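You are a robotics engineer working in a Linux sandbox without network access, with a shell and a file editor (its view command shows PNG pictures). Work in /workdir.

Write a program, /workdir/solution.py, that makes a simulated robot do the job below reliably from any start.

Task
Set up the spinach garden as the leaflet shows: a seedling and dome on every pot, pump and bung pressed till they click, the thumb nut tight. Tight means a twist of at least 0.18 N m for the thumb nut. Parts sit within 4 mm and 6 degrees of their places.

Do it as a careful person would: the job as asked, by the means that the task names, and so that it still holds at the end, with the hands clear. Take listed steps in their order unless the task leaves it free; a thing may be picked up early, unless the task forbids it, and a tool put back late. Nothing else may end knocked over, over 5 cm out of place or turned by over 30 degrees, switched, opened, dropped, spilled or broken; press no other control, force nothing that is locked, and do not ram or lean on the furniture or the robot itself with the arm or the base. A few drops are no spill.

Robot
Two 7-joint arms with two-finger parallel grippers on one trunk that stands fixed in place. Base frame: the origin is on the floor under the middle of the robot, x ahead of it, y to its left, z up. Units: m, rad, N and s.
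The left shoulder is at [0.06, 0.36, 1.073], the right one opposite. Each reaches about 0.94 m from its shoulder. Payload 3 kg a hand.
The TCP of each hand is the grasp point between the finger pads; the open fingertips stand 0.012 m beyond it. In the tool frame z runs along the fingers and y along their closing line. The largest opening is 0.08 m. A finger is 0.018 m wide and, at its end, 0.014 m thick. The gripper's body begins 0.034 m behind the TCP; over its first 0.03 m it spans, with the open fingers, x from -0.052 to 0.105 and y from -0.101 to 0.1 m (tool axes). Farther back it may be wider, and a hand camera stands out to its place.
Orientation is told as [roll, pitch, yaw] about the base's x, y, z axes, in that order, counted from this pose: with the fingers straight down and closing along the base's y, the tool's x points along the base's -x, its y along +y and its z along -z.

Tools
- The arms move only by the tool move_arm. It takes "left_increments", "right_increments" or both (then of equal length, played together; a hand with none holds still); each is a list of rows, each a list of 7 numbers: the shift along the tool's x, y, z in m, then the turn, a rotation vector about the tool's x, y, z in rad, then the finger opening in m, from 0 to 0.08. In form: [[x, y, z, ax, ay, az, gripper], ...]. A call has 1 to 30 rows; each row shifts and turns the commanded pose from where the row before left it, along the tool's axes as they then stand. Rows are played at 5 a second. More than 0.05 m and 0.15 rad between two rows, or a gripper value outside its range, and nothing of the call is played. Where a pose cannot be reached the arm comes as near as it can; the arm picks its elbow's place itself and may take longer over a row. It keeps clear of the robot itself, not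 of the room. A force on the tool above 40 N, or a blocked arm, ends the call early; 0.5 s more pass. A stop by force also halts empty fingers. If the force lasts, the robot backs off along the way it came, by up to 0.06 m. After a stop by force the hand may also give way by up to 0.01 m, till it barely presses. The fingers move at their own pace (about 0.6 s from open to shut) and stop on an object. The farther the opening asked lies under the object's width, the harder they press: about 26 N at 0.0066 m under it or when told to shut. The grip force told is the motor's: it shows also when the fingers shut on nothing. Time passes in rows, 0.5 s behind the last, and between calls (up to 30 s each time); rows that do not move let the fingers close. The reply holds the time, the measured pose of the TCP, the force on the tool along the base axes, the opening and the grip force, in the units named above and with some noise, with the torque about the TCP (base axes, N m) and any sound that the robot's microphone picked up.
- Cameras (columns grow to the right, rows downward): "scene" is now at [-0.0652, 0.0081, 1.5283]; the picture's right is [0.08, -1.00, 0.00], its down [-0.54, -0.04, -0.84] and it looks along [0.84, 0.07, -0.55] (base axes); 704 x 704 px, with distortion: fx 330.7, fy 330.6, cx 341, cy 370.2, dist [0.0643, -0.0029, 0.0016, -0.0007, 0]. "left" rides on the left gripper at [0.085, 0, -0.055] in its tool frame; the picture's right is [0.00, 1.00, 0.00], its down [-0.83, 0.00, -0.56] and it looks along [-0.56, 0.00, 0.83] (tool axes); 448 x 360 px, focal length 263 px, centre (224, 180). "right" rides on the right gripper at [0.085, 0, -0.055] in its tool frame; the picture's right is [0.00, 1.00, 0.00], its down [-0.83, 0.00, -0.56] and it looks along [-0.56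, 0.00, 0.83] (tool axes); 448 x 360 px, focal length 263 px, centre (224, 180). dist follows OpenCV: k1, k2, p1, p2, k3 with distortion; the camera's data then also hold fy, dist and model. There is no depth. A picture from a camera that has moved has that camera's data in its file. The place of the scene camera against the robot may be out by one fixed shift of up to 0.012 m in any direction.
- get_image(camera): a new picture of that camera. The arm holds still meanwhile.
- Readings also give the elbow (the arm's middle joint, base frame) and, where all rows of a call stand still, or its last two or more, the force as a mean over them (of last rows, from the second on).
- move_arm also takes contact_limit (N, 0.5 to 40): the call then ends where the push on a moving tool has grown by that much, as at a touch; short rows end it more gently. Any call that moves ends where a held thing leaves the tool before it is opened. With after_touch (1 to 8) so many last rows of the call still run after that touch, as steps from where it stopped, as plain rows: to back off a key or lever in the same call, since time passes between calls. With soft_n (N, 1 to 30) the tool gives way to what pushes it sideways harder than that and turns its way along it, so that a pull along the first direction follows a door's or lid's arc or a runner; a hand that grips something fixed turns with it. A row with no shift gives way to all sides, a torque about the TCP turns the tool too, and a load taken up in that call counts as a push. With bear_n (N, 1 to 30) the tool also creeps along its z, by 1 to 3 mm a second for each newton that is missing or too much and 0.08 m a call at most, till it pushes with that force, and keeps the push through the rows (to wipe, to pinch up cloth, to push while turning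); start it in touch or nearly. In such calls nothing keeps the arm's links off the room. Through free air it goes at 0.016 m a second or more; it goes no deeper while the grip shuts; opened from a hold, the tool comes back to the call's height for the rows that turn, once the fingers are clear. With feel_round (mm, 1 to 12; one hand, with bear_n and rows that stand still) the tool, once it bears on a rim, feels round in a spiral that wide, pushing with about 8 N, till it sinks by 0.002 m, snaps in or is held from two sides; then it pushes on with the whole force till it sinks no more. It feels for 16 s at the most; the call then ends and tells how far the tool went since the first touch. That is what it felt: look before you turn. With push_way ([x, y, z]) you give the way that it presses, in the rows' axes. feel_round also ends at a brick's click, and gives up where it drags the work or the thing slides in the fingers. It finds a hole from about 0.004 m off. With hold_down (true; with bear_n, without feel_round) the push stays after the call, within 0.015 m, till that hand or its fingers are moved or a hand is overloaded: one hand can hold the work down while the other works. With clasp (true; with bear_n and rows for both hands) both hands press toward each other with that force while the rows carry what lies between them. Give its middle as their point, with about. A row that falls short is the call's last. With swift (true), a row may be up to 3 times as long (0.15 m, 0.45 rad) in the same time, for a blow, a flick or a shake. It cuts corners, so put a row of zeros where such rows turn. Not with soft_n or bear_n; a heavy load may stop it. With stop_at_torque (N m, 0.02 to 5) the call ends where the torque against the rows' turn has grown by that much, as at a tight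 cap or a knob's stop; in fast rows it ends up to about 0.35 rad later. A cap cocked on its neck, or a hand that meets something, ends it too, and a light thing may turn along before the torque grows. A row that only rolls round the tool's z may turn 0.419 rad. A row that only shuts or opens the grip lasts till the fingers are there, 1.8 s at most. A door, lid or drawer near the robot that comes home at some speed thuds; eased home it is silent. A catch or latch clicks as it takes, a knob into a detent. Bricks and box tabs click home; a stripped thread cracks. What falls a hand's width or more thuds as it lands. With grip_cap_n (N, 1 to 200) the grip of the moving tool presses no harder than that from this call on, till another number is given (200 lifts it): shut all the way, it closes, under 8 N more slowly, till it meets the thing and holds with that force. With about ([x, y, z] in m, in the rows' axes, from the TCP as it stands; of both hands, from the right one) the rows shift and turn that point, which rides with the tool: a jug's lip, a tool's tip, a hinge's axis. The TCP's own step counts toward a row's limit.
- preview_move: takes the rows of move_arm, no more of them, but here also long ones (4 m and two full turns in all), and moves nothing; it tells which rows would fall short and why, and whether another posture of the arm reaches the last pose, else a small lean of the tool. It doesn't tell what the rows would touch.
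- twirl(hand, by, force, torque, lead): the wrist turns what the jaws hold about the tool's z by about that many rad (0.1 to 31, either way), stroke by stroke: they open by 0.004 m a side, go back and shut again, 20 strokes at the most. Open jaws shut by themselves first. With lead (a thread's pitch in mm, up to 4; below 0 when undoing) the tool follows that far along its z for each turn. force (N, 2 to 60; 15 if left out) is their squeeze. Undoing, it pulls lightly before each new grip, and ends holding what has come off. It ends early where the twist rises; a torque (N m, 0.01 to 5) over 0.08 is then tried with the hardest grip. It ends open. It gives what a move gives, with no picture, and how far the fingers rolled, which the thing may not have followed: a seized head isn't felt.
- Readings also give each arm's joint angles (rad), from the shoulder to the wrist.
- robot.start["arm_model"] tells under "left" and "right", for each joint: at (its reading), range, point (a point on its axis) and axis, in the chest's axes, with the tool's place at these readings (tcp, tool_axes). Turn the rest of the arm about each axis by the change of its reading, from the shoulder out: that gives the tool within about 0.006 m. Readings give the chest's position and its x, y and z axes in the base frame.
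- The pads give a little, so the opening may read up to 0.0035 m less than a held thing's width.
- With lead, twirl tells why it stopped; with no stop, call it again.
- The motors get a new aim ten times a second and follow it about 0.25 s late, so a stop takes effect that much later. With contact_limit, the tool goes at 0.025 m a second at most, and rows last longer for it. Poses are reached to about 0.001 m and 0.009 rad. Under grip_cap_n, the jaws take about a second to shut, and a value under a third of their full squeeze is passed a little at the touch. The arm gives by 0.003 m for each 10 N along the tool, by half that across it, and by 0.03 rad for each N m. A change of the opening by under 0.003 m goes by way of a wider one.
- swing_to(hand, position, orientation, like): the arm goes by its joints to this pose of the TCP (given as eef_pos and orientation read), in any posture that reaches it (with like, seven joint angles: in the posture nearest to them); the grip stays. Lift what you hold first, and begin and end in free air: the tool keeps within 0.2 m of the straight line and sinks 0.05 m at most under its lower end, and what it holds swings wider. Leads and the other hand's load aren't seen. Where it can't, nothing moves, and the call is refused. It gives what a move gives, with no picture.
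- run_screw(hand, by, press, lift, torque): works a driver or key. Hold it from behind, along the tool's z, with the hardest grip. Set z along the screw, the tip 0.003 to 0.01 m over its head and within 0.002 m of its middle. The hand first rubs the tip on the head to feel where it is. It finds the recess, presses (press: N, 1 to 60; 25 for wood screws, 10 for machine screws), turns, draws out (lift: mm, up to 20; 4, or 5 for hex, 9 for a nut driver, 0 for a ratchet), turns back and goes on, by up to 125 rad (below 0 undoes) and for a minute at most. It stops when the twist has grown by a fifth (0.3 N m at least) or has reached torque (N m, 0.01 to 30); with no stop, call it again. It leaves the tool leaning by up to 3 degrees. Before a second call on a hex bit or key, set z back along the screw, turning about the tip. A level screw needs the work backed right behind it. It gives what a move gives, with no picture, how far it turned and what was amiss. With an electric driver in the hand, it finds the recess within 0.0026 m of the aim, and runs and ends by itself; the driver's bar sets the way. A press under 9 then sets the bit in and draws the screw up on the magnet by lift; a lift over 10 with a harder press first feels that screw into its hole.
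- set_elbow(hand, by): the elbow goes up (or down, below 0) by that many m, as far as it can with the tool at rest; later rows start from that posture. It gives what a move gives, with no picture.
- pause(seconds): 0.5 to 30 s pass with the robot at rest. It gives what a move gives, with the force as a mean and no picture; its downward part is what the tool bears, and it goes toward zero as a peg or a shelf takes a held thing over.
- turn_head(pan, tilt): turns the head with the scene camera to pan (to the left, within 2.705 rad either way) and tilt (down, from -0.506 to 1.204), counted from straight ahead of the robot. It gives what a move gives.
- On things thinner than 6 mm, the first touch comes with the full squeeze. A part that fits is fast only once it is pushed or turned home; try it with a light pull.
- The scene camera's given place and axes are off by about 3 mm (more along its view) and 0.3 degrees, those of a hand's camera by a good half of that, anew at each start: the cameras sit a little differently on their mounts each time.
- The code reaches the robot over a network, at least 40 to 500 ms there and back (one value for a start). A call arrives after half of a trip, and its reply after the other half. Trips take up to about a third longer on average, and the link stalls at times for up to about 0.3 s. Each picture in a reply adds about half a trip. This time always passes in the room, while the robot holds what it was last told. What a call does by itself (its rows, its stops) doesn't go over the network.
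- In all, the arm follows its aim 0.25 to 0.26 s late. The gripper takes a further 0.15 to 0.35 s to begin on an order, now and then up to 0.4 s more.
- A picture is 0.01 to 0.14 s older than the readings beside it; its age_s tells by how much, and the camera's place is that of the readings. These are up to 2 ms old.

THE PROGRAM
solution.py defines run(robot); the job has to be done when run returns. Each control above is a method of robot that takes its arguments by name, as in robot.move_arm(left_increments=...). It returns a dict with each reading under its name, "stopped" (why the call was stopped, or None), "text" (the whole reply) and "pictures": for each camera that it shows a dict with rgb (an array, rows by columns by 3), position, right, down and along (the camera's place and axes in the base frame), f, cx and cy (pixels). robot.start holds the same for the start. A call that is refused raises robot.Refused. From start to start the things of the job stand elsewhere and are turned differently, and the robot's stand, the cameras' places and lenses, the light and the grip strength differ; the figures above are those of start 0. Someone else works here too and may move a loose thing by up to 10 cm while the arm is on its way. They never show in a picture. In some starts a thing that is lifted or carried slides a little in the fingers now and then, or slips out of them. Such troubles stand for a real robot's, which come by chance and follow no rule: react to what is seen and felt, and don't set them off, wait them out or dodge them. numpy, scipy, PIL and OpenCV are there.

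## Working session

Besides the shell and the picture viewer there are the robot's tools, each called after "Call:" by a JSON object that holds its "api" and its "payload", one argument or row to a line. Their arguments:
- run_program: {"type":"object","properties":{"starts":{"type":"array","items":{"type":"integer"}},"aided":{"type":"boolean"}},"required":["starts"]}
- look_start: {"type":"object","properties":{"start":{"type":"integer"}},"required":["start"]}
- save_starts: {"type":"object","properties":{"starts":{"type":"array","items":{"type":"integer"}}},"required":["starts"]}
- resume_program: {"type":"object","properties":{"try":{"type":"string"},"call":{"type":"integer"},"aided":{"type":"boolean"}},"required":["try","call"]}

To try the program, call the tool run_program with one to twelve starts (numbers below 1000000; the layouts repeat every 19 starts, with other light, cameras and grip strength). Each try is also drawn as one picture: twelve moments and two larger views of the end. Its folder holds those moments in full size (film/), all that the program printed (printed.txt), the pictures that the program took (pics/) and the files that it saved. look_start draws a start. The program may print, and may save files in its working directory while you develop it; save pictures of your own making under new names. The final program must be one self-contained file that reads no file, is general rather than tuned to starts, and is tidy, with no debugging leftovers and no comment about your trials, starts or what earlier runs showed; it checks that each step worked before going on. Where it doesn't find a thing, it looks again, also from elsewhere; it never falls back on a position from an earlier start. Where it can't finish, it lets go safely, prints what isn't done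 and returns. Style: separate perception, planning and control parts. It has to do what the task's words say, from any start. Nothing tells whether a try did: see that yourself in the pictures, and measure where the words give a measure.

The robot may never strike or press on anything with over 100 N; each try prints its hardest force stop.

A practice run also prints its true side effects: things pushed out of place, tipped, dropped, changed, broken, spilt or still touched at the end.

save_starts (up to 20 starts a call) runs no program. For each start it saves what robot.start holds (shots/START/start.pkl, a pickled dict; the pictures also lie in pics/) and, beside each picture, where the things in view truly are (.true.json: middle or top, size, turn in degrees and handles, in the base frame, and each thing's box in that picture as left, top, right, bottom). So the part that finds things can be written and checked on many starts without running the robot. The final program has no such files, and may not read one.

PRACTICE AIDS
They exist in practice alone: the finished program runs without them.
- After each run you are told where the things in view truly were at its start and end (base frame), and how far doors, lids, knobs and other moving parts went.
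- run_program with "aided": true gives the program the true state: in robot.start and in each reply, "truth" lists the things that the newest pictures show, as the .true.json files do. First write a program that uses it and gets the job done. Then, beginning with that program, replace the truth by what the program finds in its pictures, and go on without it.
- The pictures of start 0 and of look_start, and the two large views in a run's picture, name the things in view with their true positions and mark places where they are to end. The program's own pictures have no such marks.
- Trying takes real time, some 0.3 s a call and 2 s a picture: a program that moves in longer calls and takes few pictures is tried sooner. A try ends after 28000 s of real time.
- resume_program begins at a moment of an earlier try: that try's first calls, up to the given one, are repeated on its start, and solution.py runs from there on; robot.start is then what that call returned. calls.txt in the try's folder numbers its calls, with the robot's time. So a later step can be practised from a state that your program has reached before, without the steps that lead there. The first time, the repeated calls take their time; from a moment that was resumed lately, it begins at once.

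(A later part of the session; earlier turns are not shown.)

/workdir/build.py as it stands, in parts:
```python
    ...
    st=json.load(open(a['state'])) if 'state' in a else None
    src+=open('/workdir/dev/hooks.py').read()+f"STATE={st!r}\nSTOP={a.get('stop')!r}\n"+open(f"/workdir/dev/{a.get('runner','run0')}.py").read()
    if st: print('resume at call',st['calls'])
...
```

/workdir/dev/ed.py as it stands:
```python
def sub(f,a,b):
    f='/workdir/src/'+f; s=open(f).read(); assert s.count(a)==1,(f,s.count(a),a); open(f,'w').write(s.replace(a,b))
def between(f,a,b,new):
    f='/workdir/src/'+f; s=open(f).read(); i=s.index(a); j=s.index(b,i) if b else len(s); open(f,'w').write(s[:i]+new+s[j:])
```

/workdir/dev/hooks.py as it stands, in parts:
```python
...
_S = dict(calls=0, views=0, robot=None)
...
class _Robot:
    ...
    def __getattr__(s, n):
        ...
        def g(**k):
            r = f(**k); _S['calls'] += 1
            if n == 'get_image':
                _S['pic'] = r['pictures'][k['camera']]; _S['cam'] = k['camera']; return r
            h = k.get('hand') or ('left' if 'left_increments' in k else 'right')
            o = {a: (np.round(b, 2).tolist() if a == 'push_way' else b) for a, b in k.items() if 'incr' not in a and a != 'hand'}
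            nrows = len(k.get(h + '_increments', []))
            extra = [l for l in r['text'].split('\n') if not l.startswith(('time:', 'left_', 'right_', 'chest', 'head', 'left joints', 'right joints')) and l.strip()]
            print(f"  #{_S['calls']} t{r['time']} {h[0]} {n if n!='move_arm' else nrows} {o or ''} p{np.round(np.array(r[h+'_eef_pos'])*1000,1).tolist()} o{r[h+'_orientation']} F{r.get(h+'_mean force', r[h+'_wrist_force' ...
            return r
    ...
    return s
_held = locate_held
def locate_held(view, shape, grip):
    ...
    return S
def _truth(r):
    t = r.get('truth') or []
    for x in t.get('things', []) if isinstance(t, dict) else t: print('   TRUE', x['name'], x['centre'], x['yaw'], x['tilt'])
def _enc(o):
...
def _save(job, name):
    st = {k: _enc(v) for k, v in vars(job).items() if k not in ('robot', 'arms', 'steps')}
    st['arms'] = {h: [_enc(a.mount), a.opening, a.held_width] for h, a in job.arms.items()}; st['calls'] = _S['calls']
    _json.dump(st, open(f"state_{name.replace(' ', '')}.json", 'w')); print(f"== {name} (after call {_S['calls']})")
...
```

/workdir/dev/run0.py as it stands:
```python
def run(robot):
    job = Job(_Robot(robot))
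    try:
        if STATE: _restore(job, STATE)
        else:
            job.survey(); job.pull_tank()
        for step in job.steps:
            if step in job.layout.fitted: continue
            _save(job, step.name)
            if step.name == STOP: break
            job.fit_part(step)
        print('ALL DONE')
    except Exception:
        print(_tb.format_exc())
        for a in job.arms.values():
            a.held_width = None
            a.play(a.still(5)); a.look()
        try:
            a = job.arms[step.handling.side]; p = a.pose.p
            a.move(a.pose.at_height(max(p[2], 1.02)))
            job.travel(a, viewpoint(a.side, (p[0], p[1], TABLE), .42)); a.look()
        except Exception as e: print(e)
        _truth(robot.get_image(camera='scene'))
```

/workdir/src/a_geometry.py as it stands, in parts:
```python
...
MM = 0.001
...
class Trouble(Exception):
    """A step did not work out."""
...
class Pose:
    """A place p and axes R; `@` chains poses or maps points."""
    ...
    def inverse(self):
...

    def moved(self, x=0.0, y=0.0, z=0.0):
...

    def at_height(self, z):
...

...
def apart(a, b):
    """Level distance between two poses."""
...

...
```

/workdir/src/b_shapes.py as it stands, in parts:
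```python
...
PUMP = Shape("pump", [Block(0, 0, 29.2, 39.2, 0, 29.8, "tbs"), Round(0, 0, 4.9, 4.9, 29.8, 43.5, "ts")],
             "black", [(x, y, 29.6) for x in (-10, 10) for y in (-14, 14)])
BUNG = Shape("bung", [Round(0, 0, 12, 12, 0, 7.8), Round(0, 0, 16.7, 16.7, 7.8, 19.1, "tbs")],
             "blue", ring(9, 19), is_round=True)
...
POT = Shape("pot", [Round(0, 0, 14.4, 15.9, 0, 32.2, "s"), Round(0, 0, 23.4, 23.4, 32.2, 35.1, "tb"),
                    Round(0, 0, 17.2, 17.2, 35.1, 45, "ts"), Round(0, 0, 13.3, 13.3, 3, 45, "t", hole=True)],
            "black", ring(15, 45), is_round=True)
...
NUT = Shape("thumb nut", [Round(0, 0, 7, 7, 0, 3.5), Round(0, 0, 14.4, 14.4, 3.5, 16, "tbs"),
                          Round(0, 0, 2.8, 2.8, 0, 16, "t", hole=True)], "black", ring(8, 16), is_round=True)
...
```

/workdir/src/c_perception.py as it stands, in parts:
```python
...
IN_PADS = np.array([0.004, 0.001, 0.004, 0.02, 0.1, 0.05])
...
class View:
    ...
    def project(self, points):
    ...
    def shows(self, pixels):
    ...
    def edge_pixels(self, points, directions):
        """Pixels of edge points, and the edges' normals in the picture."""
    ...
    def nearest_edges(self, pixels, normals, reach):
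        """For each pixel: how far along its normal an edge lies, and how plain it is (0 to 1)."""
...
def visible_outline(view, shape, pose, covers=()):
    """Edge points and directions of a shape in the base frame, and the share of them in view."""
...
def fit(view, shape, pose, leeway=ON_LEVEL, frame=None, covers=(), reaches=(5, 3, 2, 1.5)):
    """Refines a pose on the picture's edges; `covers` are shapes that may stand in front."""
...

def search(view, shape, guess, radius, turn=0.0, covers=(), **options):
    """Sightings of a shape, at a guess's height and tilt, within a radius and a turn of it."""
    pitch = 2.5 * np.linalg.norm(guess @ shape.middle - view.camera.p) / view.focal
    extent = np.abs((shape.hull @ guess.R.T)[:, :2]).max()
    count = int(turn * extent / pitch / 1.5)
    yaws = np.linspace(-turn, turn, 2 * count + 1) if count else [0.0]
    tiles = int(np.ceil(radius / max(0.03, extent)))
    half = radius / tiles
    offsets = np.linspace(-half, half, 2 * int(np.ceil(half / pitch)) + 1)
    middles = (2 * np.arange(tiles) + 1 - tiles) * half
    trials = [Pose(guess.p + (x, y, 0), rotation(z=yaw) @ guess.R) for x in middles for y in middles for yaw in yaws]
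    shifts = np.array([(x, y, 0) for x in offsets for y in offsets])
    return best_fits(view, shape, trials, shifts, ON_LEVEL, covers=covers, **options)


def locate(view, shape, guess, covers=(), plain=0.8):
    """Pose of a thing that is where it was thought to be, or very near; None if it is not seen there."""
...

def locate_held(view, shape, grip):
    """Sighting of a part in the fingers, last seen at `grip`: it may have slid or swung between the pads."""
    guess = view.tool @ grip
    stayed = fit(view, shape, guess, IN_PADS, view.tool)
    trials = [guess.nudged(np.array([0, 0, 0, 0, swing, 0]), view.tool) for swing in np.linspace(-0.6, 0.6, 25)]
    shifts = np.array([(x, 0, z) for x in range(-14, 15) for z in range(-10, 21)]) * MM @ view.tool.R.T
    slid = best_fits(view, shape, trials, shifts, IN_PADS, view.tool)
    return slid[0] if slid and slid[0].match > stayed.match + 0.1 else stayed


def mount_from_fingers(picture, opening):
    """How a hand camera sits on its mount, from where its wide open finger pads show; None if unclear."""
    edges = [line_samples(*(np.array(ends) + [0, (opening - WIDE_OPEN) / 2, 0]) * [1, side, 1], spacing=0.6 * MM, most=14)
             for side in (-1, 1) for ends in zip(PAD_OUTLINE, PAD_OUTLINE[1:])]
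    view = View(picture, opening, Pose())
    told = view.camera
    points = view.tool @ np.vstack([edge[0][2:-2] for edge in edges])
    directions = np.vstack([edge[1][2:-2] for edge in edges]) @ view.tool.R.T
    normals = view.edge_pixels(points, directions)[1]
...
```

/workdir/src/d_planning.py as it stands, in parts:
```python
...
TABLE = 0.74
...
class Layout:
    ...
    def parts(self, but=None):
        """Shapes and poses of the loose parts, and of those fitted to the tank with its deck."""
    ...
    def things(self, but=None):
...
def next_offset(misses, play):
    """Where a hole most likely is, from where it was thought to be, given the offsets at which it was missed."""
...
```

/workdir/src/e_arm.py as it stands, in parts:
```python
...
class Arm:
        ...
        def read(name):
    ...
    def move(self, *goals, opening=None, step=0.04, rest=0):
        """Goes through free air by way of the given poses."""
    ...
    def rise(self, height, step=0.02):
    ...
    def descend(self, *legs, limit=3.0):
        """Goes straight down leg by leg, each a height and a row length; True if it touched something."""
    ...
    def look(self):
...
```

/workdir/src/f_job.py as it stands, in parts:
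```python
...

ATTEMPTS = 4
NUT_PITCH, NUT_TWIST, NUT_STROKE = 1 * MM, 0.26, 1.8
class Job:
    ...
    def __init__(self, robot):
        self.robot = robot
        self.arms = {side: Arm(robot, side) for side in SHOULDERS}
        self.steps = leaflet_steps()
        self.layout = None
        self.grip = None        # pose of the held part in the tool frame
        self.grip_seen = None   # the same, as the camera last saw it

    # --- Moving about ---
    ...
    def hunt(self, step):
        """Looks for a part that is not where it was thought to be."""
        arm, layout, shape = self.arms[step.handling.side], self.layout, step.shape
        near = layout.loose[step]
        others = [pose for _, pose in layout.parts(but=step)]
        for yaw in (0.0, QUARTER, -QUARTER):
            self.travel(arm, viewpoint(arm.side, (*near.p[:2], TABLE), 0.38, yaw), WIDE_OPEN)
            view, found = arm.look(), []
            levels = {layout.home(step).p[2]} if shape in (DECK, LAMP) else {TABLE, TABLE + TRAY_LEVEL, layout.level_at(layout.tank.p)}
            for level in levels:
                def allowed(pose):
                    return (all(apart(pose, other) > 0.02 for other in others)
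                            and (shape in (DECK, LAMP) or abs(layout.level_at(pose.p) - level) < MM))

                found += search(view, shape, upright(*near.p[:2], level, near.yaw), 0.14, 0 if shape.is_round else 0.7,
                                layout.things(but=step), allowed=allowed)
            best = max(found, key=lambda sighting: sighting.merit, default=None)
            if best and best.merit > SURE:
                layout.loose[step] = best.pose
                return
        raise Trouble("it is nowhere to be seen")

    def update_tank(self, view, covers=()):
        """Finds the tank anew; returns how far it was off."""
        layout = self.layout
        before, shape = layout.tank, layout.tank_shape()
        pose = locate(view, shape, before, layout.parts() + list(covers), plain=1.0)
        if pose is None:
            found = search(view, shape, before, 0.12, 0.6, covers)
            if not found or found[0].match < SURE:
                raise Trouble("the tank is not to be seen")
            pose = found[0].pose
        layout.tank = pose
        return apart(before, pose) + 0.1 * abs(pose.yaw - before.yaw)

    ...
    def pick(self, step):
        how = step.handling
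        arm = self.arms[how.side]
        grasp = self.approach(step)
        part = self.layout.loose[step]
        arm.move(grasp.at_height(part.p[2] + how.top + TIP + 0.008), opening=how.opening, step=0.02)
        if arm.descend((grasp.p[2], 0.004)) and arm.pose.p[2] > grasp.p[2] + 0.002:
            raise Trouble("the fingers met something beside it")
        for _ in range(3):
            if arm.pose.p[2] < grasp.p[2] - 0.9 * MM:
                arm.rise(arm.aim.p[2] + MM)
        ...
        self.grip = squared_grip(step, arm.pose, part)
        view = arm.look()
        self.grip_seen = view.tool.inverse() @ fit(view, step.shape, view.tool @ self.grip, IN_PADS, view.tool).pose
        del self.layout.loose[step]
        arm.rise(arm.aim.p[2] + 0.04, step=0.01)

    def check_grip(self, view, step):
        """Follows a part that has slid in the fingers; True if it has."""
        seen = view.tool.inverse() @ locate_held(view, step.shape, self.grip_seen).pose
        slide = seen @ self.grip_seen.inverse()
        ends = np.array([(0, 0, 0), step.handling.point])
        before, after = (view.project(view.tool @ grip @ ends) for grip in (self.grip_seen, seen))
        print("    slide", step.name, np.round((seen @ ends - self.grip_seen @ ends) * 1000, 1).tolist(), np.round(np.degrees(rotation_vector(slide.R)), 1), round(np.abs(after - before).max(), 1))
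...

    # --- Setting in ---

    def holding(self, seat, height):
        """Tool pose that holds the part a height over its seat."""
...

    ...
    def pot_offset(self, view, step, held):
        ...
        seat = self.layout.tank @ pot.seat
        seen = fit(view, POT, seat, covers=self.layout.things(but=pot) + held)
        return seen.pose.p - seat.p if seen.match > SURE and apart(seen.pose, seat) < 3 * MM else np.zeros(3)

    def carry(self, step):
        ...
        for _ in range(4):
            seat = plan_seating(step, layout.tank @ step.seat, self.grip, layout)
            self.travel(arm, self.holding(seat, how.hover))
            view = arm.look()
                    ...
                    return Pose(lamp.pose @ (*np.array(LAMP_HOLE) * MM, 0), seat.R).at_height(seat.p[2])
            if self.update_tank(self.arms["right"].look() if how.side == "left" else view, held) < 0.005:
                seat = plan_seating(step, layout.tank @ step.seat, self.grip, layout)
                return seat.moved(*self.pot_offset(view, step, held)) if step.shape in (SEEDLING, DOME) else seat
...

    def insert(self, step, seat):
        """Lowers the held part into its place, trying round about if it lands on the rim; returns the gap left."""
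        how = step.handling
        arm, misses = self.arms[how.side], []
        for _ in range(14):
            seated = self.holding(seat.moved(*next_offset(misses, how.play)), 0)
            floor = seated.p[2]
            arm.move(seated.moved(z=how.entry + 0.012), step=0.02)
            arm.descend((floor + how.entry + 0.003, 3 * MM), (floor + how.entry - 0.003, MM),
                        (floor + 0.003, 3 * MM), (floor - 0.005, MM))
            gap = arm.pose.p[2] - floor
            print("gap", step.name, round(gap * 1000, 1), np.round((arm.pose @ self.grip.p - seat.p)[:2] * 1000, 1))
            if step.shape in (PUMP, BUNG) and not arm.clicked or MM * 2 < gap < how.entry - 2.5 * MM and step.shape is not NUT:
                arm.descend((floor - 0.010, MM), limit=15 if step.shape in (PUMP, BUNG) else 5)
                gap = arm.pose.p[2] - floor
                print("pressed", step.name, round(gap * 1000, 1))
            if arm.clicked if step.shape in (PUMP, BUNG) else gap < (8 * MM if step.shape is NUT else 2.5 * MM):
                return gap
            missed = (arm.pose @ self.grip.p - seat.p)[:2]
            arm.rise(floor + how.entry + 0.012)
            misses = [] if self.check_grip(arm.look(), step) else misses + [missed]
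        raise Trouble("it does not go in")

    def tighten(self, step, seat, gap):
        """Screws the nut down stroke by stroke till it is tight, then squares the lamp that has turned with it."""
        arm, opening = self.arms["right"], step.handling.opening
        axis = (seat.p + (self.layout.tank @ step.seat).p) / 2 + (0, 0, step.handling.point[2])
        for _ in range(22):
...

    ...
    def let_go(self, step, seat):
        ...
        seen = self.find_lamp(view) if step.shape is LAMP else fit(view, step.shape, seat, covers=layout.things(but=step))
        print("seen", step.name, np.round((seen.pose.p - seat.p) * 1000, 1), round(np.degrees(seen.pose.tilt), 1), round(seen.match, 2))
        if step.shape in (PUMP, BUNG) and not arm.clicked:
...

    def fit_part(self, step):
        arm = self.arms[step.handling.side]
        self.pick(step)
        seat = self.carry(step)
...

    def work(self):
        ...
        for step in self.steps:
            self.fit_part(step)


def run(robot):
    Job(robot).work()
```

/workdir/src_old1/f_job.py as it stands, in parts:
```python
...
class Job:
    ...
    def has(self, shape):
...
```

```bash
cd /workdir/dev; python3 - <<'E'
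from ed import *
f='c_perception.py'
between(f,'def locate_held','def mount_from_fingers','''class Imprint:
    """The edges of a part as the hand camera saw them when it was grasped; they move only if the part slides."""

    def __init__(self, view, shape, grip):
        pose = fit(view, shape, view.tool @ grip, IN_PADS, view.tool).pose
        points, directions, _ = visible_outline(view, shape, pose)
        pixels, normals = view.edge_pixels(points, directions)
        offsets, weights = view.nearest_edges(pixels, normals, 2)
        plain = weights > 0.7
        self.points, self.normals = view.tool.inverse() @ points[plain], normals[plain]
        self.bias = (offsets[:, None] * normals)[plain]
        self.across = np.abs(self.normals[:, 1]) > 0.5

    def pixels(self, view, slide):
        return view.project(view.tool @ slide @ self.points) + self.bias

    def share_found(self, view, slide):
        """Share of the edges that a slide would move which the picture shows where that slide puts them."""
        pixels = self.pixels(view, slide)
        offsets, weights = view.nearest_edges(pixels, self.normals, 2)
        found = (np.abs(offsets) < 0.9) & (weights > 0.2) & view.shows(pixels)
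        return float(found[self.across].mean()) if self.across.any() else 1.0


''')
f='f_job.py'
sub(f,"        self.grip_seen = None   # the same, as the camera last saw it\n","        self.imprint = None     # how it looked there\n")
sub(f,'''        view = arm.look()
        self.grip_seen = view.tool.inverse() @ fit(view, step.shape, view.tool @ self.grip, IN_PADS, view.tool).pose
        del self.layout.loose[step]
''','''        self.imprint = Imprint(arm.look(), step.shape, self.grip)
''')
between(f,'    def check_grip','    # --- Setting in','''    def check_grip(self, view, step):
        """Follows a part that has slid in the fingers; True if it has."""
        print("    slide", step.name, round(self.imprint.share_found(view, Pose()), 2), self.imprint.across.sum())
        return False

''')
sub(f,'''    def update_tank(self, view, covers=()):
        """Finds the tank anew; returns how far it was off."""''','''    def update_tank(self, view, covers=(), doubt=0.0):
        """Finds the tank anew; returns how far it was off. A change within the view's doubt is not believed."""''')
sub(f,'''        pose = locate(view, shape, before, layout.parts() + list(covers), plain=1.0)''','''        pose = locate(view, shape, before, layout.parts(but=self.step) + list(covers), plain=1.0)''')
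sub(f,'''        layout.tank = pose
        return apart(before, pose) + 0.1 * abs(pose.yaw - before.yaw)''','''        change = apart(before, pose) + 0.1 * abs(pose.yaw - before.yaw)
        if change > doubt:
            layout.tank = pose
        return change''')
sub(f,"        self.layout = None\n","        self.layout = None\n        self.step = None        # the step in hand\n")
sub(f,'''            if self.update_tank(self.arms["right"].look() if how.side == "left" else view, held) < 0.005:
''','''            tank_view, doubt = (self.arms["right"].look(), 0.004) if how.side == "left" else (view, 0.0)
            if self.update_tank(tank_view, held, doubt) < 0.005:
''')
sub(f,"seen = fit(view, POT, seat, covers=self.layout.things(but=pot) + held)","seen = fit(view, POT, seat, covers=self.layout.things(but=pot) + held)")
between(f,'    def insert','    def tighten','''    def insert(self, step, seat):
        """Lowers the held part into its place, trying round about if it lands on the rim; returns the gap left."""
        how = step.handling
        arm, misses, bias = self.arms[how.side], [], np.zeros(2)
        clicks = step.shape in (PUMP, BUNG)
        for _ in range(14):
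            wanted = next_offset(misses, how.play)
            seated = self.holding(seat.moved(*(wanted - bias)), 0)
            floor = seated.p[2]
            arm.move(seated.moved(z=how.entry + 0.012), step=0.02)
            touched = arm.descend((floor + how.entry + 0.003, 3 * MM), (floor + how.entry - 0.003, MM),
                                  (floor + 0.003, 3 * MM), (floor - 0.005, MM))
            gap = arm.pose.p[2] - floor
            print("gap", step.name, round(gap * 1000, 1), np.round((arm.pose @ self.grip.p - seat.p)[:2] * 1000, 1), np.round(wanted * 1000, 1))
            if not arm.clicked if clicks else 2 * MM < gap < how.entry - 2.5 * MM and step.shape is not NUT:
                touched = arm.descend((floor - 0.010, MM), limit=15 if clicks else 5)
                gap = arm.pose.p[2] - floor
                print("pressed", step.name, round(gap * 1000, 1))
            if arm.clicked if clicks else touched and gap < (8 * MM if step.shape is NUT else 2.5 * MM):
                return gap
            missed = (arm.pose @ self.grip.p - seat.p)[:2]
            bias += 0.6 * (missed - wanted)
            arm.rise(floor + how.entry + 0.012)
            misses = [] if self.check_grip(arm.look(), step) else misses + [missed]
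        raise Trouble("it does not go in")

''')
sub(f,'''        print("seen", step.name,''','''        if seen.match < 0.5 or apart(seen.pose, seat) > 0.005:
            raise Trouble("it does not sit in its place")
        print("seen", step.name,''')
sub(f,'''    def fit_part(self, step):
        arm = self.arms[step.handling.side]
''','''    def complete(self, step):
        """Fits a part, starting anew when something goes wrong."""
        arm = self.arms[step.handling.side]
        self.step = step
        for left in reversed(range(ATTEMPTS)):
            try:
                return self.fit_part(step)
            except Trouble as trouble:
                print("TROUBLE", step.name, trouble)
                if not left or arm.held_width:
                    raise
                arm.move(arm.aim.at_height(max(arm.aim.p[2] + 0.03, TABLE + 0.16)), opening=step.handling.opening)

    def fit_part(self, step):
        arm = self.arms[step.handling.side]
''')
sub(f,"            self.fit_part(step)\n\n\ndef run","            self.complete(step)\n\n\ndef run")
sub(f,"layout.tank @ step.seat, self.grip, layout)\n            self.travel","layout.tank @ step.seat, self.grip, layout)\n            self.travel")
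sub(f,"ATTEMPTS = 4","ATTEMPTS = 6")
sub(f,'''        near = layout.loose[step]
''','''        near = layout.loose[step]
        near = Pose((near.p + layout.tank.p) / 2 if apart(near, layout.tank) > 0.1 else near.p, near.R)
''')
sub(f,"0.14, 0 if shape.is_round else 0.7,","0.2, 0 if shape.is_round else 0.7,")
E
python3 - <<'E'
s=open('/workdir/dev/hooks.py').read()
i=s.index("_held = locate_held"); j=s.index("def search(")
s=s[:i]+s[j:]
s=s.replace("if k not in ('robot', 'arms', 'steps')}","if k not in ('robot', 'arms', 'steps', 'imprint')}")
s=s.replace("""            if n == 'get_image':
""","""            if 'left the tool' in str(r.get('stopped')): _S['slip'] = 1
            if n == 'get_image':
                if _S.get('slip') and r.get('truth'): _truth(r, 1)
""")
s=s.replace("def _truth(r):","def _truth(r, odd=0):").replace("else t: print('   TRUE', x['name'], x['centre'], x['yaw'], x['tilt'])","else t:\n        if not odd or x['tilt'] > 3: print('   TRUE', x['name'], x['centre'], x['yaw'], x['tilt'])")
open('/workdir/dev/hooks.py','w').write(s)
s=open('/workdir/dev/run0.py').read()
s=s.replace("job.fit_part(step)","job.complete(step)").replace("print(_tb.format_exc())","print('FAILED', _tb.format_exc()[-400:])").replace("_truth(robot.get_image(camera='scene'))","_truth(robot.get_image(camera='scene'), 1)\n    print('.' * 1500)")
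open('/workdir/dev/run0.py','w').write(s.replace("print('.' * 1500)","pass"))
E
cat > /workdir/dev/sum.sh <<'E'
#!/bin/bash
# sum.sh RUNPREFIX : troubles, misses, low slide shares per try
for d in /workdir/runs/$1*; do echo "--- $(basename $d)"; awk '/^gap/{n=$0; sub(/ -?[0-9.]+ \[.*/,"",n); sub(/gap /,"",n); c[n]++} /^TROUBLE|^FAILED|Trouble:|Error|ALL DONE|TRUE/{print substr($0,1,120)} / slide /{if($(NF-1)<0.8) print} /^ *#[0-9]/{k=$1} END{s=""; for(n in c) if(c[n]>1) s=s n " x" c[n] "; "; print "retries: " s " calls " k}' $d/printed.txt | uniq; done
E
chmod +x sum.sh; cd ..; python3 build.py dev "stop=seedling 1"
```

```text
1308 lines
```

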